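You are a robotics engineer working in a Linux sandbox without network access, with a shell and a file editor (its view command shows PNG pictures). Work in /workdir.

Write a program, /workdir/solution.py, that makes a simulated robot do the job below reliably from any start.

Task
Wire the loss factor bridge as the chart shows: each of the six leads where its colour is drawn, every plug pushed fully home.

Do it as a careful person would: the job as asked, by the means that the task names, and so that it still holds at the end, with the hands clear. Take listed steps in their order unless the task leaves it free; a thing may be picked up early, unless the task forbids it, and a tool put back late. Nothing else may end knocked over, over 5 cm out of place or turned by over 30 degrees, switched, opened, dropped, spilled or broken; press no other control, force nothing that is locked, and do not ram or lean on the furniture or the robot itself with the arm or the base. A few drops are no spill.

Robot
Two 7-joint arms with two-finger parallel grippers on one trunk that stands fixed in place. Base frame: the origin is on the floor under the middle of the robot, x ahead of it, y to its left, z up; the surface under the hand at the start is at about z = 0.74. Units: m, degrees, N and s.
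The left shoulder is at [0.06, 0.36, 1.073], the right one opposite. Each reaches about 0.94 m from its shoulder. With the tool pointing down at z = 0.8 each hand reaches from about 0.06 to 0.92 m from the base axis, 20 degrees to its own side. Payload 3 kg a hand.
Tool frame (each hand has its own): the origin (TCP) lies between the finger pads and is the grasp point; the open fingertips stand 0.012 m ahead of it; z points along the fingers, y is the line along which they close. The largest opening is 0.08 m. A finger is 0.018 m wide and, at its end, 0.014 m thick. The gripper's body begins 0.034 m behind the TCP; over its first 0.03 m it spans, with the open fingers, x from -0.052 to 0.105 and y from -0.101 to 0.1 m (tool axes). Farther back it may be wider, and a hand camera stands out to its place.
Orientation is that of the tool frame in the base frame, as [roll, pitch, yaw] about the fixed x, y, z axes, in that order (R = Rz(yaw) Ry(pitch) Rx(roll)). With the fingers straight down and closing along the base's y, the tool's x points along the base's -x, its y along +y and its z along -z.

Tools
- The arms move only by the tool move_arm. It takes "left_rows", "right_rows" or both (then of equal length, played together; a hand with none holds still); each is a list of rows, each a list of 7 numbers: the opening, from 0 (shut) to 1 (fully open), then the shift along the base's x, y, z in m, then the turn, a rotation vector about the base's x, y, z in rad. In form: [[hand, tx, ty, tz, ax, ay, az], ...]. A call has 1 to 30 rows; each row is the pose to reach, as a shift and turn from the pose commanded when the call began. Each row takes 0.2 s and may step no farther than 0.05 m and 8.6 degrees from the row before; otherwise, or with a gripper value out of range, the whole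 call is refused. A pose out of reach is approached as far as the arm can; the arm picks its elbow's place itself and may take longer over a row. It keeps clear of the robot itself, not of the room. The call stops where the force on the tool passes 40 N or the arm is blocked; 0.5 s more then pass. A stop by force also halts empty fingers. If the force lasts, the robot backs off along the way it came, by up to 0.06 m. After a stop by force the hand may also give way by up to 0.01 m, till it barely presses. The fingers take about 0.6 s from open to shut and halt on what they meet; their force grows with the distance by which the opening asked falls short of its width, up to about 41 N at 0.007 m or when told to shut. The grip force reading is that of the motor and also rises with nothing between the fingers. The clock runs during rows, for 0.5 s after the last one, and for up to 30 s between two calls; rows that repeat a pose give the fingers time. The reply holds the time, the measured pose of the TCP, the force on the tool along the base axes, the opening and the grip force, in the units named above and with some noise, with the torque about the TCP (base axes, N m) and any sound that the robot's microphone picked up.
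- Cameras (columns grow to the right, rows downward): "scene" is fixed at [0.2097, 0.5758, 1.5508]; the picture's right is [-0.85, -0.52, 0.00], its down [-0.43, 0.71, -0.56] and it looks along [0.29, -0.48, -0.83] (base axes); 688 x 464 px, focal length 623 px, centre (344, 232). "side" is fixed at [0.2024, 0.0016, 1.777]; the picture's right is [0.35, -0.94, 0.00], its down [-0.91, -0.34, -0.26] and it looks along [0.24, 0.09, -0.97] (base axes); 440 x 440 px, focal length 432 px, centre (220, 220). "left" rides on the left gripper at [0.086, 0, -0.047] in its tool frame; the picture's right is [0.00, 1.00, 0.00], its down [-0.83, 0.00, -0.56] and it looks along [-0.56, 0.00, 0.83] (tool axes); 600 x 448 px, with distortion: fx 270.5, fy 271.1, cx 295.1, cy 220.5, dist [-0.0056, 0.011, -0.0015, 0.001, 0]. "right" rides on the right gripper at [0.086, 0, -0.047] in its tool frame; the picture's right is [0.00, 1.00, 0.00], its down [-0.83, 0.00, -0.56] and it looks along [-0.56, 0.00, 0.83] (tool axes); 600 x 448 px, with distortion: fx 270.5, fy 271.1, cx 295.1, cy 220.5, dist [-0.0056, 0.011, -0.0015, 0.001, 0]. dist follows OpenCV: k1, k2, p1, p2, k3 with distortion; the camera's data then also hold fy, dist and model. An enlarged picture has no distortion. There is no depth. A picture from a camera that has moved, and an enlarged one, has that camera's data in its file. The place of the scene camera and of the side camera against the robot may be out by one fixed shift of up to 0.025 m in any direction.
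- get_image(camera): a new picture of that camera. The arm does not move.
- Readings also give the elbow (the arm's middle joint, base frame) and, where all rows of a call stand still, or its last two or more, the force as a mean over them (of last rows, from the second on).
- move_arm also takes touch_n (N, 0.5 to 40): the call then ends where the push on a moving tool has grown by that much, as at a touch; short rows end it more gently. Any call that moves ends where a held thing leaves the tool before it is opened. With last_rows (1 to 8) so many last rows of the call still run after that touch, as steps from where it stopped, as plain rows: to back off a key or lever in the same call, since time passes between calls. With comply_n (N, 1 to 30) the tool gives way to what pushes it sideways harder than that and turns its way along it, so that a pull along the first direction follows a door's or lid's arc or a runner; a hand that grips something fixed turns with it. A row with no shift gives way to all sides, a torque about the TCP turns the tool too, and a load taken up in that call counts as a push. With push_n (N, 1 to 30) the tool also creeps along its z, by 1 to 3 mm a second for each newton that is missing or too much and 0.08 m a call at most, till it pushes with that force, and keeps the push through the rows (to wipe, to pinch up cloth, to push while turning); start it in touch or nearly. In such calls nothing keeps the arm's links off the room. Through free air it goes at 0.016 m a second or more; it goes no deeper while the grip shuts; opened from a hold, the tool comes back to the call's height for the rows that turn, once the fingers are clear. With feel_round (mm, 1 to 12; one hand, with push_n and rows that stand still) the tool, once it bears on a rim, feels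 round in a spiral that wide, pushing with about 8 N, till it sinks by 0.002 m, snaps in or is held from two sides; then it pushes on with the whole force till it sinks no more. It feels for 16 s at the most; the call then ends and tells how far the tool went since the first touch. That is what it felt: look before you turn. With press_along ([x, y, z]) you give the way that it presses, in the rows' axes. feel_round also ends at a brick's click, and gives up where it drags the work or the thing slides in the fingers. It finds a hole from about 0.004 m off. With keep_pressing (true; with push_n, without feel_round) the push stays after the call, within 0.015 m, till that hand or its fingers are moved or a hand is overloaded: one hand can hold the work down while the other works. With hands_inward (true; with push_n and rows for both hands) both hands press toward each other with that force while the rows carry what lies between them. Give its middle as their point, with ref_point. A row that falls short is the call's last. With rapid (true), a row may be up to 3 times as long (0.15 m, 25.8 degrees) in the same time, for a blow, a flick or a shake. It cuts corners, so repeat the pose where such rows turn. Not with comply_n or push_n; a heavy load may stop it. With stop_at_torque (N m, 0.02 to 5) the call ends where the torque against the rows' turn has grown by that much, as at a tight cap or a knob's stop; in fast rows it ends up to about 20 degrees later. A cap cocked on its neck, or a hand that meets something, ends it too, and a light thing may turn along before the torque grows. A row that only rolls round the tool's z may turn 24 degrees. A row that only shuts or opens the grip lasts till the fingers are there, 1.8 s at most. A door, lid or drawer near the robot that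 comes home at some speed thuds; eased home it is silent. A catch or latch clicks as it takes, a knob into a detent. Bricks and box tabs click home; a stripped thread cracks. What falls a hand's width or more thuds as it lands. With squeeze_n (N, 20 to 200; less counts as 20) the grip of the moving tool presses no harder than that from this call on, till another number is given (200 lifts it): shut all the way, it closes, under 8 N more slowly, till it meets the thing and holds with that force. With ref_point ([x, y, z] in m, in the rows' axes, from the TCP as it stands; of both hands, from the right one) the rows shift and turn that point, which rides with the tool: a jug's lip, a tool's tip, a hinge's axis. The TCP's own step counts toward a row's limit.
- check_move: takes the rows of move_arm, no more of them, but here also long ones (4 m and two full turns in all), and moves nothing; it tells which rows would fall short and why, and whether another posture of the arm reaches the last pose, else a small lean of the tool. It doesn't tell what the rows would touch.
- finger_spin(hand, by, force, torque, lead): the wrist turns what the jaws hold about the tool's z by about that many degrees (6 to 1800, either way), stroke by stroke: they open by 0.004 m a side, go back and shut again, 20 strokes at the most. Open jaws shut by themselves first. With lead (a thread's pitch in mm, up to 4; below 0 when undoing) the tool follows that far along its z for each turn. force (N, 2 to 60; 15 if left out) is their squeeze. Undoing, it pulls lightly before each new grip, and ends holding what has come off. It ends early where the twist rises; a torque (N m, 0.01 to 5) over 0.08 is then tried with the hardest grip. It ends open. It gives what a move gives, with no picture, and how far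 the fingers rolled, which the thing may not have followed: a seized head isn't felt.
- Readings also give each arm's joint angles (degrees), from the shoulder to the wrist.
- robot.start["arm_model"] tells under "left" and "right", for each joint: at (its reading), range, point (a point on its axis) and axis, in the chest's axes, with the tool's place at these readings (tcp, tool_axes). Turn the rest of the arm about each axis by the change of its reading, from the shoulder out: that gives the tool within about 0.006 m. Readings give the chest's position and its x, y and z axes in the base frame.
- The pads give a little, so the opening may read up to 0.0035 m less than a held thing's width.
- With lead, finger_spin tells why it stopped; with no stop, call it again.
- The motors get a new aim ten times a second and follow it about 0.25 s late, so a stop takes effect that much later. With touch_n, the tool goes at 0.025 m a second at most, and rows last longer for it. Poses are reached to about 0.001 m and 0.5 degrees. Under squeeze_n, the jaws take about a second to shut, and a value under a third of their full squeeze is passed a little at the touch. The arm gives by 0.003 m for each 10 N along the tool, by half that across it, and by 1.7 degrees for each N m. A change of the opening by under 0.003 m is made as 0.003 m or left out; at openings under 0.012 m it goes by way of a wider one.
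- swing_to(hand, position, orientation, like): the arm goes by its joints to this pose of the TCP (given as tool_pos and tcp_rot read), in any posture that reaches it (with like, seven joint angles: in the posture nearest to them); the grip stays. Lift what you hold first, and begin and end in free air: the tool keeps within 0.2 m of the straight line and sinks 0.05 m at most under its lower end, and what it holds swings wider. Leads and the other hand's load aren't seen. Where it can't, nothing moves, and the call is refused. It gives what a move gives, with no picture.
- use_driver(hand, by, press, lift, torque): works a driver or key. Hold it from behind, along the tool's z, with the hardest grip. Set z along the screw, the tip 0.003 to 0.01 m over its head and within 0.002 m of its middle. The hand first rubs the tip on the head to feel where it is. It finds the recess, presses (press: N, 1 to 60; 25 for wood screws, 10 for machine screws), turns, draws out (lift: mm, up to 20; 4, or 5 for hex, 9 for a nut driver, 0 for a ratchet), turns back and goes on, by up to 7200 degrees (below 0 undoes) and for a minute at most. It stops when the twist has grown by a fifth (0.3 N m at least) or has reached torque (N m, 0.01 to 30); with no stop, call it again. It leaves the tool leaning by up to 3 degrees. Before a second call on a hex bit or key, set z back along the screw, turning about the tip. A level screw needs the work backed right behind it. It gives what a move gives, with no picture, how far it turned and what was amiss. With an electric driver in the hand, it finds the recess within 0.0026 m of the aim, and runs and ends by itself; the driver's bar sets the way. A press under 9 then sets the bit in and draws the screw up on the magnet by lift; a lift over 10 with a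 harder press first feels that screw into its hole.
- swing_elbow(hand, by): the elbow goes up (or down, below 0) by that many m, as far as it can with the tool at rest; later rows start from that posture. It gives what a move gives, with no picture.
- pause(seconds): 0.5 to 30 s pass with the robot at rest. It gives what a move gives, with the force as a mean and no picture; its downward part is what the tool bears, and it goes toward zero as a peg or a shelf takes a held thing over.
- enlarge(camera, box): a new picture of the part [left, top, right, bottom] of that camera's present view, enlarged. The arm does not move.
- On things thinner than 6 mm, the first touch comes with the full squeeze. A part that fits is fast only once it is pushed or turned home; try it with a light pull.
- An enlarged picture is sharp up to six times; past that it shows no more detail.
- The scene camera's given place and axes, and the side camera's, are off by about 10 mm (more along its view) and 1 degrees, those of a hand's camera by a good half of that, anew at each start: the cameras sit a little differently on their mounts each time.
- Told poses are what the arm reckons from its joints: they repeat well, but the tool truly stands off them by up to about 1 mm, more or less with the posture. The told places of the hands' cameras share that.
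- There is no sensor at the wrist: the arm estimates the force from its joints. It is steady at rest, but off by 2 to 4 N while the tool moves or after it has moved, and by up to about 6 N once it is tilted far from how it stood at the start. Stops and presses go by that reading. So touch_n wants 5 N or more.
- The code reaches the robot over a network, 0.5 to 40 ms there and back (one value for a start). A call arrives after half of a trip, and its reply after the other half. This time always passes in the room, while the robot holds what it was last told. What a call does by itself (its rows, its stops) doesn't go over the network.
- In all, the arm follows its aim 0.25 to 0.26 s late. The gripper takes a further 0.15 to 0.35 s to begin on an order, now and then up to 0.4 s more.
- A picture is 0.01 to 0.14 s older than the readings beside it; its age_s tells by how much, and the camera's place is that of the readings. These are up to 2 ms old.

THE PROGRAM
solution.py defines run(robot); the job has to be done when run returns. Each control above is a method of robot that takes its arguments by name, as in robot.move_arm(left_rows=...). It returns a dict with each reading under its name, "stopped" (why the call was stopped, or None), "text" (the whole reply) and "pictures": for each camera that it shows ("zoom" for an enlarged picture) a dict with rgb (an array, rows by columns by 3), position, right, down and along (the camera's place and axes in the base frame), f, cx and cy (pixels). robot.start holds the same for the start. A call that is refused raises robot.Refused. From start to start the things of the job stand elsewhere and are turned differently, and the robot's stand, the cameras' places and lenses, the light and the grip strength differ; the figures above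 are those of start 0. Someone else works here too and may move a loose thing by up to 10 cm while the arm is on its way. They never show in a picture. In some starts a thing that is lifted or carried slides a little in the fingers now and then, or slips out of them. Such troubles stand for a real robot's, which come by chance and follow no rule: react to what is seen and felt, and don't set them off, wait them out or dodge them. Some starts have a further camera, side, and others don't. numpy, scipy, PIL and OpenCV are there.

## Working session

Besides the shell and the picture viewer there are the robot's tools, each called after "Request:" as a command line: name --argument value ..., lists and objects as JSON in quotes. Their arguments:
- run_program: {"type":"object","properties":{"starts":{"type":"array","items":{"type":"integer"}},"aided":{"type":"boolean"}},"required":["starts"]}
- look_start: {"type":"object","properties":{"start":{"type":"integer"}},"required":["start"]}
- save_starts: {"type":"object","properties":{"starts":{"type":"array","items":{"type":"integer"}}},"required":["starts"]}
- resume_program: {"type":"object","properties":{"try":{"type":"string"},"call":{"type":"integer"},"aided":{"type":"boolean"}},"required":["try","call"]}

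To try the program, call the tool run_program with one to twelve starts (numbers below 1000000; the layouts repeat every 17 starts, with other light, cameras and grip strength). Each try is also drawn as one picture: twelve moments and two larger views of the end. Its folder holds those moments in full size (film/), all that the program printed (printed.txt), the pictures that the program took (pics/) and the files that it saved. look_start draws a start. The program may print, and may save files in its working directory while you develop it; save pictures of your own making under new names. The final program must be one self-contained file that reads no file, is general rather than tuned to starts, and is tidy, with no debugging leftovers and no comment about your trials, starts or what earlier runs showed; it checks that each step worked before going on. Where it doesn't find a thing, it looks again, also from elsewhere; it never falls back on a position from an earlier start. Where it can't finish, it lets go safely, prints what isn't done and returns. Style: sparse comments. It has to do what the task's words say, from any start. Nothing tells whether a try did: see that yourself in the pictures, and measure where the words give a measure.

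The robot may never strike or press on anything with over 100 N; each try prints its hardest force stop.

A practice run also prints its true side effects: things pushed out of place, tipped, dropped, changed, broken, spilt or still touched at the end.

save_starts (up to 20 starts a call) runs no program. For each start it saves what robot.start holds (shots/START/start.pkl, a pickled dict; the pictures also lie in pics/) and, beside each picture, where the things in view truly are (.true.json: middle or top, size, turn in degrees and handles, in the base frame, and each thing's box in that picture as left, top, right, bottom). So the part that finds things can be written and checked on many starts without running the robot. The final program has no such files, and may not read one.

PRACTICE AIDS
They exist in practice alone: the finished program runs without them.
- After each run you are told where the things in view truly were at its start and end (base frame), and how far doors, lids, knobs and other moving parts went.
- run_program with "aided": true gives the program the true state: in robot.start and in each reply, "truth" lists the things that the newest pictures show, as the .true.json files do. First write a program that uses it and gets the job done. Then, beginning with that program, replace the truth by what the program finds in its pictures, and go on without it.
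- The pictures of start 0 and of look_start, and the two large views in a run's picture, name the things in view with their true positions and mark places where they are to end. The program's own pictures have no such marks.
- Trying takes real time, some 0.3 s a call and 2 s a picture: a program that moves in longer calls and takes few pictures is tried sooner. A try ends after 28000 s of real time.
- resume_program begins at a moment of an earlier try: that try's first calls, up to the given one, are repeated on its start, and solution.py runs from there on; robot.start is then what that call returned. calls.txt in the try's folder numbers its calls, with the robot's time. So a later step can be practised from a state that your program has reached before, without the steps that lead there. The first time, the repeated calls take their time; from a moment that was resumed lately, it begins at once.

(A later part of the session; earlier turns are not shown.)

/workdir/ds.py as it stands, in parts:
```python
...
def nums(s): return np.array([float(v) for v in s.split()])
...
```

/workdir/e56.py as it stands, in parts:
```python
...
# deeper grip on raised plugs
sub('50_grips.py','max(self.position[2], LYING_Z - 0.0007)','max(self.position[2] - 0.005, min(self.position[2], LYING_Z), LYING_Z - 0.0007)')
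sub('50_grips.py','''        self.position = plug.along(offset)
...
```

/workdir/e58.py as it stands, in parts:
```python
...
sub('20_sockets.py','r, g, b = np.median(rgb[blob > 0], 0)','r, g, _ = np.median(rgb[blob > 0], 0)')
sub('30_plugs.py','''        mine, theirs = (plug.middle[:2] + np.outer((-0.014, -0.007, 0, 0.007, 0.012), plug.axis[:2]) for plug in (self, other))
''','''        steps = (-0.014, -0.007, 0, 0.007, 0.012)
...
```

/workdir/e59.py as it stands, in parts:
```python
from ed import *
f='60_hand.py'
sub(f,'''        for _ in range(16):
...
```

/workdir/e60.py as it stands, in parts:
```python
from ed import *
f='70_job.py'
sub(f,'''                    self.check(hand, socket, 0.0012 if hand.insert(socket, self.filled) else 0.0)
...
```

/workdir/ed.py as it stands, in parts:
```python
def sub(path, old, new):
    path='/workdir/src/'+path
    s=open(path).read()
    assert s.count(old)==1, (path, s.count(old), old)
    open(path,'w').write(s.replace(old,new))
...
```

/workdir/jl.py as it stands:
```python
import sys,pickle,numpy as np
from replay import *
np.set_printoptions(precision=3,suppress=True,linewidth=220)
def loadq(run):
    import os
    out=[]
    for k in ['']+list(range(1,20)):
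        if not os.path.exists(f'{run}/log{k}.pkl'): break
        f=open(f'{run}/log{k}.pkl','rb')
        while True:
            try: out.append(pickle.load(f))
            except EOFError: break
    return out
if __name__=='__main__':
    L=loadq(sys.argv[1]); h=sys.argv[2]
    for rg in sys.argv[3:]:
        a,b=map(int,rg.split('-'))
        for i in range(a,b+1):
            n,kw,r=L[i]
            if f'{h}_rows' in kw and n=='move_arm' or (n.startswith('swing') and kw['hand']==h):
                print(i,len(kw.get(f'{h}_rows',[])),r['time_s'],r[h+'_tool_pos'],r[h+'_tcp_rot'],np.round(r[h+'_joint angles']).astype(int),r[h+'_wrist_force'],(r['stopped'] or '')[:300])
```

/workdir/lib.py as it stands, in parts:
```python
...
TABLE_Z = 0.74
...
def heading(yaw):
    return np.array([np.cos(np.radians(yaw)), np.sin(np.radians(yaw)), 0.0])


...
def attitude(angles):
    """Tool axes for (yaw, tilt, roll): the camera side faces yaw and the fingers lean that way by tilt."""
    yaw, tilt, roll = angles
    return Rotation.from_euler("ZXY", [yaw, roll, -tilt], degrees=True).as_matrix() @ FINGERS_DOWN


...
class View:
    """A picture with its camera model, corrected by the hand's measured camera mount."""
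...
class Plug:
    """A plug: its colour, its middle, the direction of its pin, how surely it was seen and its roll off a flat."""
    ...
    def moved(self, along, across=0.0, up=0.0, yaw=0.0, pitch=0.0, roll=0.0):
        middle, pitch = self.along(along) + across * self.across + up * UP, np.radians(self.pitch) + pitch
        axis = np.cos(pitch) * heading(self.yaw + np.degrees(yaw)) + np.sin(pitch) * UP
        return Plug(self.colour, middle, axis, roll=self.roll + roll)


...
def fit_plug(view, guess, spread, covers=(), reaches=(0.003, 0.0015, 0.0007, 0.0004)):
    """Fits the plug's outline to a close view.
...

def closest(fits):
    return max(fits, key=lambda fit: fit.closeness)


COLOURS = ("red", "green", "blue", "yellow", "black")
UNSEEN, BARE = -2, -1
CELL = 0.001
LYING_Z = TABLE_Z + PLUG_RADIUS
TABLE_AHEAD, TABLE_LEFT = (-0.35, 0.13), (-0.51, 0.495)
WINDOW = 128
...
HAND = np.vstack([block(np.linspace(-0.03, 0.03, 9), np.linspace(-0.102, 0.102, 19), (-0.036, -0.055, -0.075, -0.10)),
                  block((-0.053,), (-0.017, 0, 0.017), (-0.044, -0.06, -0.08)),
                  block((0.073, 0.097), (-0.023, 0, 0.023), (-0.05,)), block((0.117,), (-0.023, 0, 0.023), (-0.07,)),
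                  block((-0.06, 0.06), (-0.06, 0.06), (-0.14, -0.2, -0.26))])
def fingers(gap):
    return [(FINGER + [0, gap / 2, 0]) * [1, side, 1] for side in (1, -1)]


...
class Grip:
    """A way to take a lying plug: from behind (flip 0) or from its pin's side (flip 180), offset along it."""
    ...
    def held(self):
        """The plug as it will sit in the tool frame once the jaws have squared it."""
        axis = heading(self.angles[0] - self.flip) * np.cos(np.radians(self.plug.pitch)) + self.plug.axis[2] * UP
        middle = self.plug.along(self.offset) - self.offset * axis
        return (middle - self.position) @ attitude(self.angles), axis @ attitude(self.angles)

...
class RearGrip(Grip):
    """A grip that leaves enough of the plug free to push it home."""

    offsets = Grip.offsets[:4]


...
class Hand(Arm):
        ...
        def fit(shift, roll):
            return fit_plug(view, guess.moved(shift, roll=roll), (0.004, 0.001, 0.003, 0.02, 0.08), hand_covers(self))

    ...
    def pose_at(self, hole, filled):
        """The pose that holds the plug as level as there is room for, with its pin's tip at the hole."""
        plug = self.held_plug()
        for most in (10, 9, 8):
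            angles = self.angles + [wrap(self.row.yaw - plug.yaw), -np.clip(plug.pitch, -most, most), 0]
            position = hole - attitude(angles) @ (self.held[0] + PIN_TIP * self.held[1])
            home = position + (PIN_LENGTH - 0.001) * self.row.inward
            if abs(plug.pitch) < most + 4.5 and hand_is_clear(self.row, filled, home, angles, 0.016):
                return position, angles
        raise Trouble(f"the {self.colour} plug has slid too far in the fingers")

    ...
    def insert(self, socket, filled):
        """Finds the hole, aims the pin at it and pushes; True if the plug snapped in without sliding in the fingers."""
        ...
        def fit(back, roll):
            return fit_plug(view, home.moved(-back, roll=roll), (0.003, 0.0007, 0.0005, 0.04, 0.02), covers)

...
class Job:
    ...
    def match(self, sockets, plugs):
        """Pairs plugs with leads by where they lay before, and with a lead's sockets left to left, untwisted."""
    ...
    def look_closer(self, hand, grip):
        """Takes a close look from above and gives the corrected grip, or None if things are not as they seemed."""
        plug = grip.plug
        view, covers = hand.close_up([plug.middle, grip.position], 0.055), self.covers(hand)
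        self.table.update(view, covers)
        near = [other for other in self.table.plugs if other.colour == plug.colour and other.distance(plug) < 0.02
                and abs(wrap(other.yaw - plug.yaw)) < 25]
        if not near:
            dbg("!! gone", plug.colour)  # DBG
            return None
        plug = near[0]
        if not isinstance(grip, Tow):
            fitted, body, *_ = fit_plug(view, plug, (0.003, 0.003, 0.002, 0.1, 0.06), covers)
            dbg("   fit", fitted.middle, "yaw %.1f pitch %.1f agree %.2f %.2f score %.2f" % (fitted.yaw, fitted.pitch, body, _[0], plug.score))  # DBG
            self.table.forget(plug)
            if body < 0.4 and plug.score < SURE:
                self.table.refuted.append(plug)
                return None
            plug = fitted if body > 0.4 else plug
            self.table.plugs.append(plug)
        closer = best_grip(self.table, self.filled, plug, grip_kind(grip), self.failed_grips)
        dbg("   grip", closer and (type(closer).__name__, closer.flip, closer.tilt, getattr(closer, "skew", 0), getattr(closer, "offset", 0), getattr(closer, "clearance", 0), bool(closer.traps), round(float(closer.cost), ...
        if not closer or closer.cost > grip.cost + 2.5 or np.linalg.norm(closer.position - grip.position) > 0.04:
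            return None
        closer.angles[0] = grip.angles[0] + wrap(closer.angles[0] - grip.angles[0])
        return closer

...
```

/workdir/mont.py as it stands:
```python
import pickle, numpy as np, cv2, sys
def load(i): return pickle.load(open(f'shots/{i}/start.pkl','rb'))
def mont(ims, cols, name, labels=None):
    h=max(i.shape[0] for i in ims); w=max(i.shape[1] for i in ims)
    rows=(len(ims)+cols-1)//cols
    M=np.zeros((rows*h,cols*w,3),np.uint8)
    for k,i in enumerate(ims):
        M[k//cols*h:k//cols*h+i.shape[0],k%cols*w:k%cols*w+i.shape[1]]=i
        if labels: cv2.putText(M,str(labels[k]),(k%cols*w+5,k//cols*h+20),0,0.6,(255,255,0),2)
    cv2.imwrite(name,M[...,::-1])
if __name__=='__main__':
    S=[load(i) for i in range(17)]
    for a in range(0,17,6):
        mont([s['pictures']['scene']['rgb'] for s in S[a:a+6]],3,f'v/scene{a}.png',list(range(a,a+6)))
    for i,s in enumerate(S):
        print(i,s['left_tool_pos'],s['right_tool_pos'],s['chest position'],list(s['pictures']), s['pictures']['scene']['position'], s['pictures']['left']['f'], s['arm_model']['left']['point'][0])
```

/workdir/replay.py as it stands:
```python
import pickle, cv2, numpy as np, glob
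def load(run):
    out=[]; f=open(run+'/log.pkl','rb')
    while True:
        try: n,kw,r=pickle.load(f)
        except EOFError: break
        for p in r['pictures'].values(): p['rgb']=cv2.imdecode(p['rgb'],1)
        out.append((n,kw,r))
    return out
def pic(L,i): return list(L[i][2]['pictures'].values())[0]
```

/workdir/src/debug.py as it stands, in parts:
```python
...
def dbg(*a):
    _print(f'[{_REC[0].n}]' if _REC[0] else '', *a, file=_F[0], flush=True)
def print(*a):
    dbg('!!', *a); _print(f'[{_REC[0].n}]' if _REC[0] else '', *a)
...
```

```bash
cd /workdir && awk -F'[][]' '$2>=793 && $2<=808' runs/023_start47/dbg.txt | sed -E 's/ +/ /g; s/None//' | cut -c1-100; awk -F'[][]' '$2>=848 && $2<=860' runs/023_start47/dbg.txt | sed -E 's/ +/ /g; s/None//' | cut -c1-100; python3 jl.py runs/023_start47 left 789-794 | cut -c1-150; python3 - <<'EOF'
import sys; sys.path.insert(0,'/workdir')
from jl import *
from mont import mont
import glob
L=loadq('runs/023_start47')
ims=[cv2.imdecode(L[i][2]['pictures']['zoom']['rgb'],1) for i in (791,809)]
im=cv2.imread('shots/13/pics/000_scene.png' if glob.glob('shots/13/pics/000_scene.png') else glob.glob('shots/13/**/*scene*.png',recursive=True)[0])[...,::-1]
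ims.append(cv2.resize(im,(600,405)))
mont(ims,3,'v/a.png',['791','809','scene'])
EOF
```

```text
[793] pre [-1.8 0.2 0.2] [-1.3 2.2 0.5] [0.2161, 0.6181, 1.1979]
[794] move_arm stopped: stopped in row 6 (left hand): the force on the tool changed by as much as wa
[794] stage1 [ 4.6 -0.3 0.2] [-2. 2.2 -0.8]
[795] push 5.2 mm 8.2 N [ 5.2 -0.1 0.3] [-9.5 3.4 0.1] 
[796] push 7.5 mm 9.9 N [ 7.5 -0.2 0.1] [-11.2 3.5 -0.1] 
[797] push 7.6 mm 19.7 N [ 7.6 -0.2 0.2] [-21. 3.2 0.5] 
[798] push 8.0 mm 23.1 N [ 8. -0.2 0.4] [-24.4 3.7 0.9] 
[799] push 8.9 mm 25.3 N [ 8.9 -0.3 0.4] [-26.6 4.1 0.6] 
[800] push 9.7 mm 26.5 N [ 9.7 -0.2 0.5] [-27.8 4.2 1. ] 
[801] push 10.8 mm 28.0 N [10.8 -0.5 1. ] [-29.3 4.6 2. ] 
[802] push 10.8 mm 32.3 N [10.8 -0.5 1. ] [-33.6 5.3 4. ] 
[808] hole 2 [ 1.3 0.1 -0.9]
[848] stage1 [ 5. -0.4 -0.2] [-6.2 1.1 -0.2]
[849] push 7.5 mm 5.1 N [ 7.5 -0.5 0. ] [-6.6 1.1 -0.8] 
[850] push 9.0 mm 12.4 N [ 9. -0.6 0.1] [-13.9 2. 0. ] 
[851] push 9.5 mm 15.1 N [ 9.5 -0.3 0.1] [-16.6 2.3 0.3] 
[852] push 10.4 mm 18.3 N [10.4 -0.7 0.1] [-19.8 2.1 0.4] 
[853] push 12.4 mm 13.7 N [12.4 -0.6 0.1] [-15.2 1.9 -0.5] 
[854] !! SHORT
[854] push 14.2 mm 13.9 N [14.2 -0.4 0. ] [-15.4 1.6 -0.7] snap
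[854] push 14.2 mm 13.9 N [14.2 -0.4 0. ] [-15.4 1.6 -0.7] snap
[860] seated 1 [ 0.8 -0.3 0.5] agree 1.00
789 5 1083.3 [0.5257, 0.3599, 0.8027] [179.9, -35.2, 0.0] [ -85   58   66  146 -137   38  -91] [-0.2, 2.5, -2.3] 
792 8 1088.8 [0.585, 0.3602, 0.7841] [-179.9, -27.4, 0.0] [ -73   60   62  133 -119   37 -104] [-1.7, 1.3, -0.5] 
793 2 1089.7 [0.5898, 0.3605, 0.7848] [179.6, -26.8, 0.8] [ -73   60   62  132 -117   37 -105] [-1.3, 2.2, 0.5] 
794 6 1091.4 [0.5962, 0.36, 0.7848] [179.9, -27.2, 0.4] [ -72   60   61  131 -117   37 -105] [-2.0, 2.2, -0.8] stopped in row 6 (left hand): the force
```

View /workdir/v/a.png

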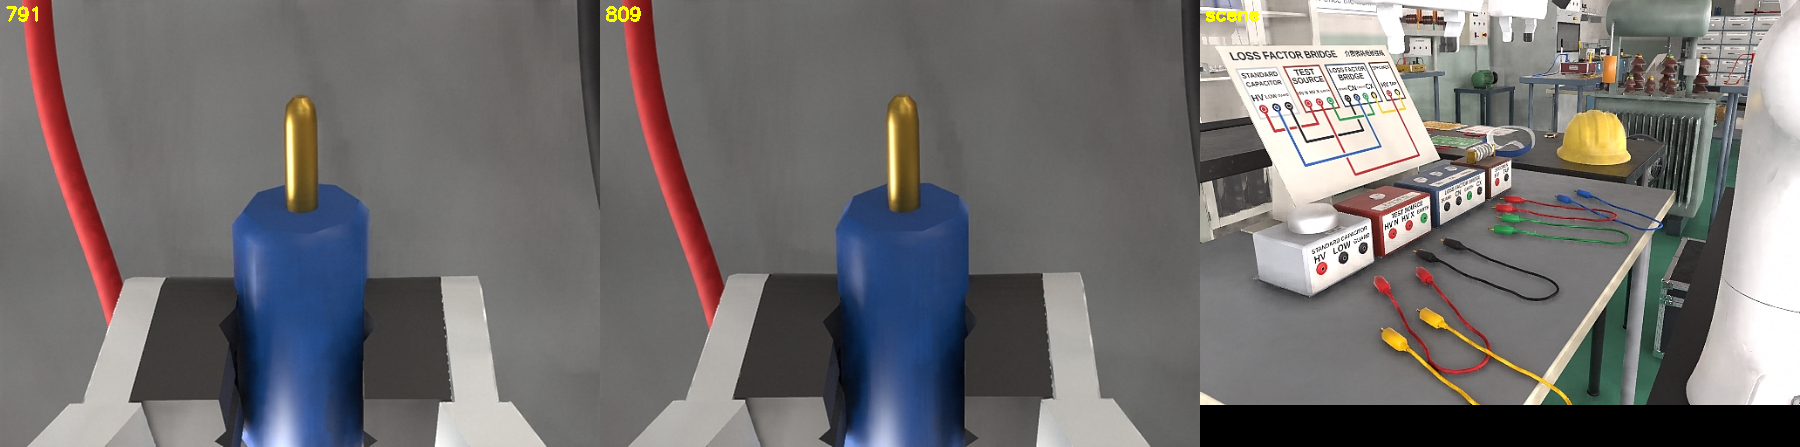

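```bash
cd /workdir && cat > mklie.py <<'EOF'
import sys,re,glob,pickle,numpy as np
from jl import loadq
from ds import nums
out=[]
for run in sorted(sum((glob.glob(f'runs/{a}_start*') for a in sys.argv[1:]),[])):
    L=loadq(run); mounts={}; cur=None; colour=None
    for l in open(run+'/dbg.txt'):
        if g:=re.match(r'\[\d+\] (left|right) \d+ \S+ \[(.*?)\] \[(.*?)\] \[(.*?)\]',l): mounts[g[1]]=np.r_[np.radians(nums(g[2])),nums(g[3])/1000]
        if re.search(r'SHIFT|PULL',l): colour=cur=None
        if g:=re.search(r'PLUG (\w+) .*-> (\d+) (\w+)',l): colour,sock,hand=g[1],int(g[2]),g[3]; cur=None
        if colour and (g:=re.match(r'\[(\d+)\] +fit \[(.*?)\] yaw (\S+) pitch (\S+)',l)):
            i=int(g[1]); j=i
            while hand+'_finger_gap' not in L[j][2]: j-=1
            q=L[j][2]; cur=dict(run=run[5:].replace('_start','.'),call=i,pic=L[i][2]['pictures']['zoom'],mount=mounts[hand],pos=q[hand+'_tool_pos'],rot=q[hand+'_tcp_rot'],gap=q[hand+'_finger_gap'],colour=colour,sock=sock,middle=nums(g[2]),yaw=float(g[3]),pitch=float(g[4]))
        if cur and (g:=re.search(r'held: .* pitch (\S+)',l)):
            cur['held']=float(g[1])
            if abs(cur['held'])>3.5 or cur['call']%5==0: out.append(cur)
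            cur=None
pickle.dump(out,open('lie.pkl','wb')); print(len(out))
EOF
python3 mklie.py 019 020 021 022 023 && cat > t51.py <<'EOF'
import pickle,cv2,numpy as np,lib as S
from scipy.spatial.transform import Rotation
R=[]
for d in pickle.load(open('lie.pkl','rb')):
    v=S.View(dict(d['pic'],rgb=cv2.imdecode(d['pic']['rgb'],1)),d['mount']); ax=Rotation.from_euler('xyz',d['rot'],degrees=True).as_matrix()
    cov=[np.array(d['pos'])+p@ax.T for p in (*S.fingers(d['gap']),S.PALM)]
    g=S.Plug(d['colour'],np.r_[d['middle'][:2],S.LYING_Z],S.heading(d['yaw']))
    a=S.fit_plug(v,g,(0.003,0.003,0.002,0.1,0.06),cov)
    b=S.fit_plug(v,g,(0.003,0.003,0.003,0.1,0.2),cov)
    c=S.closest(S.fit_plug(v,a.plug.moved(0,pitch=p),(0.003,0.003,0.003,0.1,0.15),cov) for p in (-0.12,0,0.12))
    R.append((d['held'],a.plug.pitch,b.plug.pitch,c.plug.pitch,(b.plug.middle[2]-S.LYING_Z)*1000,(a.plug.middle[2]-S.LYING_Z)*1000))
    if abs(d['held'])>6.5 or abs(b.plug.pitch-d['held'])>5: print(d['run'],d['call'],d['colour'],d['sock'],np.round(R[-1],1))
R=np.array(R); print(len(R))
for k in (1,2,3): print(k,'rms %.1f'%np.sqrt(np.mean((R[:,k]-R[:,0])**2)),'flat rms %.1f'%np.sqrt(np.mean((R[:,k]-R[:,0])[np.abs(R[:,0])<2]**2)))
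m=np.abs(R[:,0])<2; print('z',R[m,4].std(),R[m,5].std())
EOF
python3 t51.py
```

```text
105
019.36 702 blue 7 [ 4.2 -1.2 -1.3 -1.7  0.6  0.6]
019.44 924 yellow 11 [10.   4.4  9.9 10.6  3.7  3.4]
019.45 347 red 4 [ 4.9 -1.3 -1.3 -1.4  0.2  0.2]
019.45 883 yellow 9 [ 4.7 -1.  -1.1 -1.   1.2  1.2]
019.46 809 yellow 11 [ 9.8  4.7  5.1 10.2  2.5  2.4]
019.47 682 blue 1 [-11.3 -11.5 -13.7 -16.4   7.1   6. ]
019.47 856 yellow 11 [ 7.6 -2.5 -2.6 -2.6  1.7  1.6]
019.50 326 black 6 [ 6.5 -1.2 -1.6 -1.9 -0.6 -0.6]
019.50 723 yellow 11 [6.9 5.5 5.9 7.3 2.7 2.6]
020.1 553 blue 1 [ 9.9 -1.6 -1.7 -1.8  0.1  0.1]
020.13 697 blue 1 [12.3  1.8  2.7 12.8  2.4  2.2]
020.13 732 blue 1 [12.2  3.2  4.6 12.   2.8  2.6]
020.13 763 blue 1 [11.7  3.1 12.2 11.   3.5  2.7]
020.13 798 blue 1 [12.   3.  11.4 12.3  3.7  2.8]
020.13 843 blue 7 [9.2 4.7 7.4 7.5 3.4 3.2]
020.5 645 blue 1 [11.1 -0.9 -0.9 -1.   1.1  1.1]
021.12 212 red 3 [-6.8 -7.5 -7.8 -7.8  2.4  2.3]
021.12 860 yellow 11 [-7.9 -9.2 -9.6 -9.7  3.4  3.4]
021.13 494 black 6 [ -9.4 -10.2 -11.4 -12.3   2.1   2. ]
021.13 731 blue 1 [-12.4  -8.  -14.5 -14.9   6.6   6.4]
021.13 873 blue 7 [-11.4 -12.3 -12.8 -12.8   4.1   4. ]
021.13 948 blue 1 [ 7.1  4.1  6.1 18.3  9.5  9.1]
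021.14 566 red 10 [9.1 6.4 6.8 6.9 2.8 2.7]
021.14 739 blue 1 [9.9 8.3 8.7 8.8 3.1 3. ]
021.3 472 red 4 [-15.4 -15.6 -16.1 -16.1   3.6   3.5]
021.3 743 blue 7 [ 6.5 -1.6 -1.9 -2.2  0.1  0.1]
021.3 817 blue 1 [-13.5 -11.9 -12.3 -12.4   3.3   3.2]
022.27 793 yellow 11 [-11.5 -12.4 -12.9 -13.    4.4   4.3]
022.28 723 yellow 9 [ -8.9 -10.3 -11.5 -13.3   7.6   7. ]
022.33 770 yellow 11 [10.4  5.5  5.9  9.6  3.   2.9]
022.60 780 yellow 11 [10.1  5.2  5.7 11.1  3.7  3.6]
022.72 622 red 10 [ 9.5 -0.6 -0.7 -0.8 -0.1 -0.1]
022.72 810 blue 1 [ 3.1 -2.3 -2.4 -2.4  0.2  0.2]
022.72 984 yellow 9 [ -7.7  -9.8 -10.6 -10.8   5.9   5.7]
023.47 777 blue 1 [11.7  5.2 18.4 18.5  8.1  3.7]
023.47 832 blue 1 [10.2  7.4  9.2 10.   3.3  3.2]
105
1 rms 3.8 flat rms 1.3
2 rms 3.5 flat rms 1.5
3 rms 3.6 flat rms 1.7
z 0.8290915078678542 0.7928396280170604
```

```bash
cd /workdir && sed -i 's/(0.003,0.003,0.003,0.1,0.15),cov) for p/(0.002,0.002,0.0007,0.05,0.15),cov) for p/; s/(b.plug.middle\[2\]-S.LYING_Z)/(c.plug.middle[2]-S.LYING_Z)/; s/if abs(d\[.held.\])>6.5 or abs(b.plug.pitch-d\[.held.\])>5/if R[-1][3]>4 or abs(R[-1][4]-R[-1][5])>1.5/' t51.py && python3 t51.py
```

```text
019.44 924 yellow 11 [10.   4.4  9.9 10.2  3.6  3.4]
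019.44 965 yellow 9 [5.9 3.  3.4 6.4 5.7 5.4]
019.46 809 yellow 11 [ 9.8  4.7  5.1 10.4  2.6  2.4]
019.50 723 yellow 11 [6.9 5.5 5.9 7.2 2.8 2.6]
020.13 697 blue 1 [12.3  1.8  2.7 12.2  3.3  2.2]
020.13 732 blue 1 [12.2  3.2  4.6 11.5  3.3  2.6]
020.13 763 blue 1 [11.7  3.1 12.2 12.1  3.4  2.7]
020.13 798 blue 1 [12.   3.  11.4 12.   3.5  2.8]
020.13 843 blue 7 [9.2 4.7 7.4 7.6 3.4 3.2]
021.13 948 blue 1 [7.1 4.1 6.1 6.2 9.6 9.1]
021.14 566 red 10 [9.1 6.4 6.8 6.9 2.8 2.7]
021.14 739 blue 1 [9.9 8.3 8.7 8.7 3.1 3. ]
022.33 770 yellow 11 [10.4  5.5  5.9  9.6  3.2  2.9]
022.60 780 yellow 11 [10.1  5.2  5.7 11.1  4.   3.6]
023.47 777 blue 1 [11.7  5.2 18.4  5.4  3.8  3.7]
023.47 832 blue 1 [10.2  7.4  9.2  9.9  3.3  3.2]
105
1 rms 3.8 flat rms 1.3
2 rms 3.5 flat rms 1.5
3 rms 3.3 flat rms 1.5
z 0.8339527956077386 0.7928396280170604
```

```bash
cd /workdir && cat > e61.py <<'EOF'
from ed import *
sub('30_plugs.py','''def closest(fits):
    return max(fits, key=lambda fit: fit.closeness)
''','''def closest(fits):
    return max(fits, key=lambda fit: fit.closeness)


def fit_pitch(view, plug, covers):
    """Fits a lying plug again from several pitches, as a view from above hardly tells them apart."""
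    return closest(fit_plug(view, plug.moved(0, pitch=pitch), (0.002, 0.002, 0.0007, 0.05, 0.15), covers)
                   for pitch in (-0.12, 0, 0.12)).plug
''')
sub('70_job.py','plug = fitted if body > 0.4 else plug','plug = fit_pitch(view, fitted, covers) if body > 0.4 else plug')
sub('50_grips.py','''    """A grip that leaves enough of the plug free to push it home."""

    offsets = Grip.offsets[:4]
''','''    """A grip that leaves enough of the plug free to push it home, and leans with a plug that does not lie level."""

    offsets = Grip.offsets[:4]

    def __init__(self, plug, flip, tilt, *rest):
        super().__init__(plug, flip, tilt + np.sign(plug.pitch) * np.clip(abs(plug.pitch) - 4, 0, 6), *rest)
        self.tilt = tilt
''')
sub('60_hand.py','if abs(plug.pitch) < most + 4.5 and','if abs(plug.pitch) < most + 3 and')
EOF
set -e; python3 e61.py; ./build.sh; ./mklib.sh; python3 tidy.py | cut -c1-150; python3 - <<'EOF'
from lib import *
for p in (0,6,12,-12):
    pl=Plug('blue',[0,0,LYING_Z+0.003*(p!=0)],[np.cos(np.radians(p)),0,np.sin(np.radians(p))])
    g=RearGrip(pl,0,35,0,-0.006,0.0022); h=g.held(); ax=attitude((0,35,0))@h[1]
    print(p,g.angles,g.tilt,round(g.cost,2),'in hand %.1f'%np.degrees(np.arcsin(ax[2])),'lowest of body %.0f mm'%(((g.position+HAND@attitude(g.angles).T)[:,2].min()-TABLE_Z)*1000))
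EOF
```

```text
never read: []
unused in pose_for {'side'}
1704 lines
['# The sockets from left to right: capacitor 0-2, source 3-5, bridge 6-9, specimen 10-11.', "# Views of the sockets for the calibration: the hand's y
0 [ 0. 35.  0.] 35 0.0 in hand -0.0 lowest of body 23 mm
6 [ 0. 37.  0.] 35 -0.1 in hand 4.0 lowest of body 20 mm
12 [ 0. 41.  0.] 35 -0.3 in hand 6.0 lowest of body 16 mm
-12 [ 0. 29.  0.] 35 0.3 in hand -6.0 lowest of body 30 mm
```

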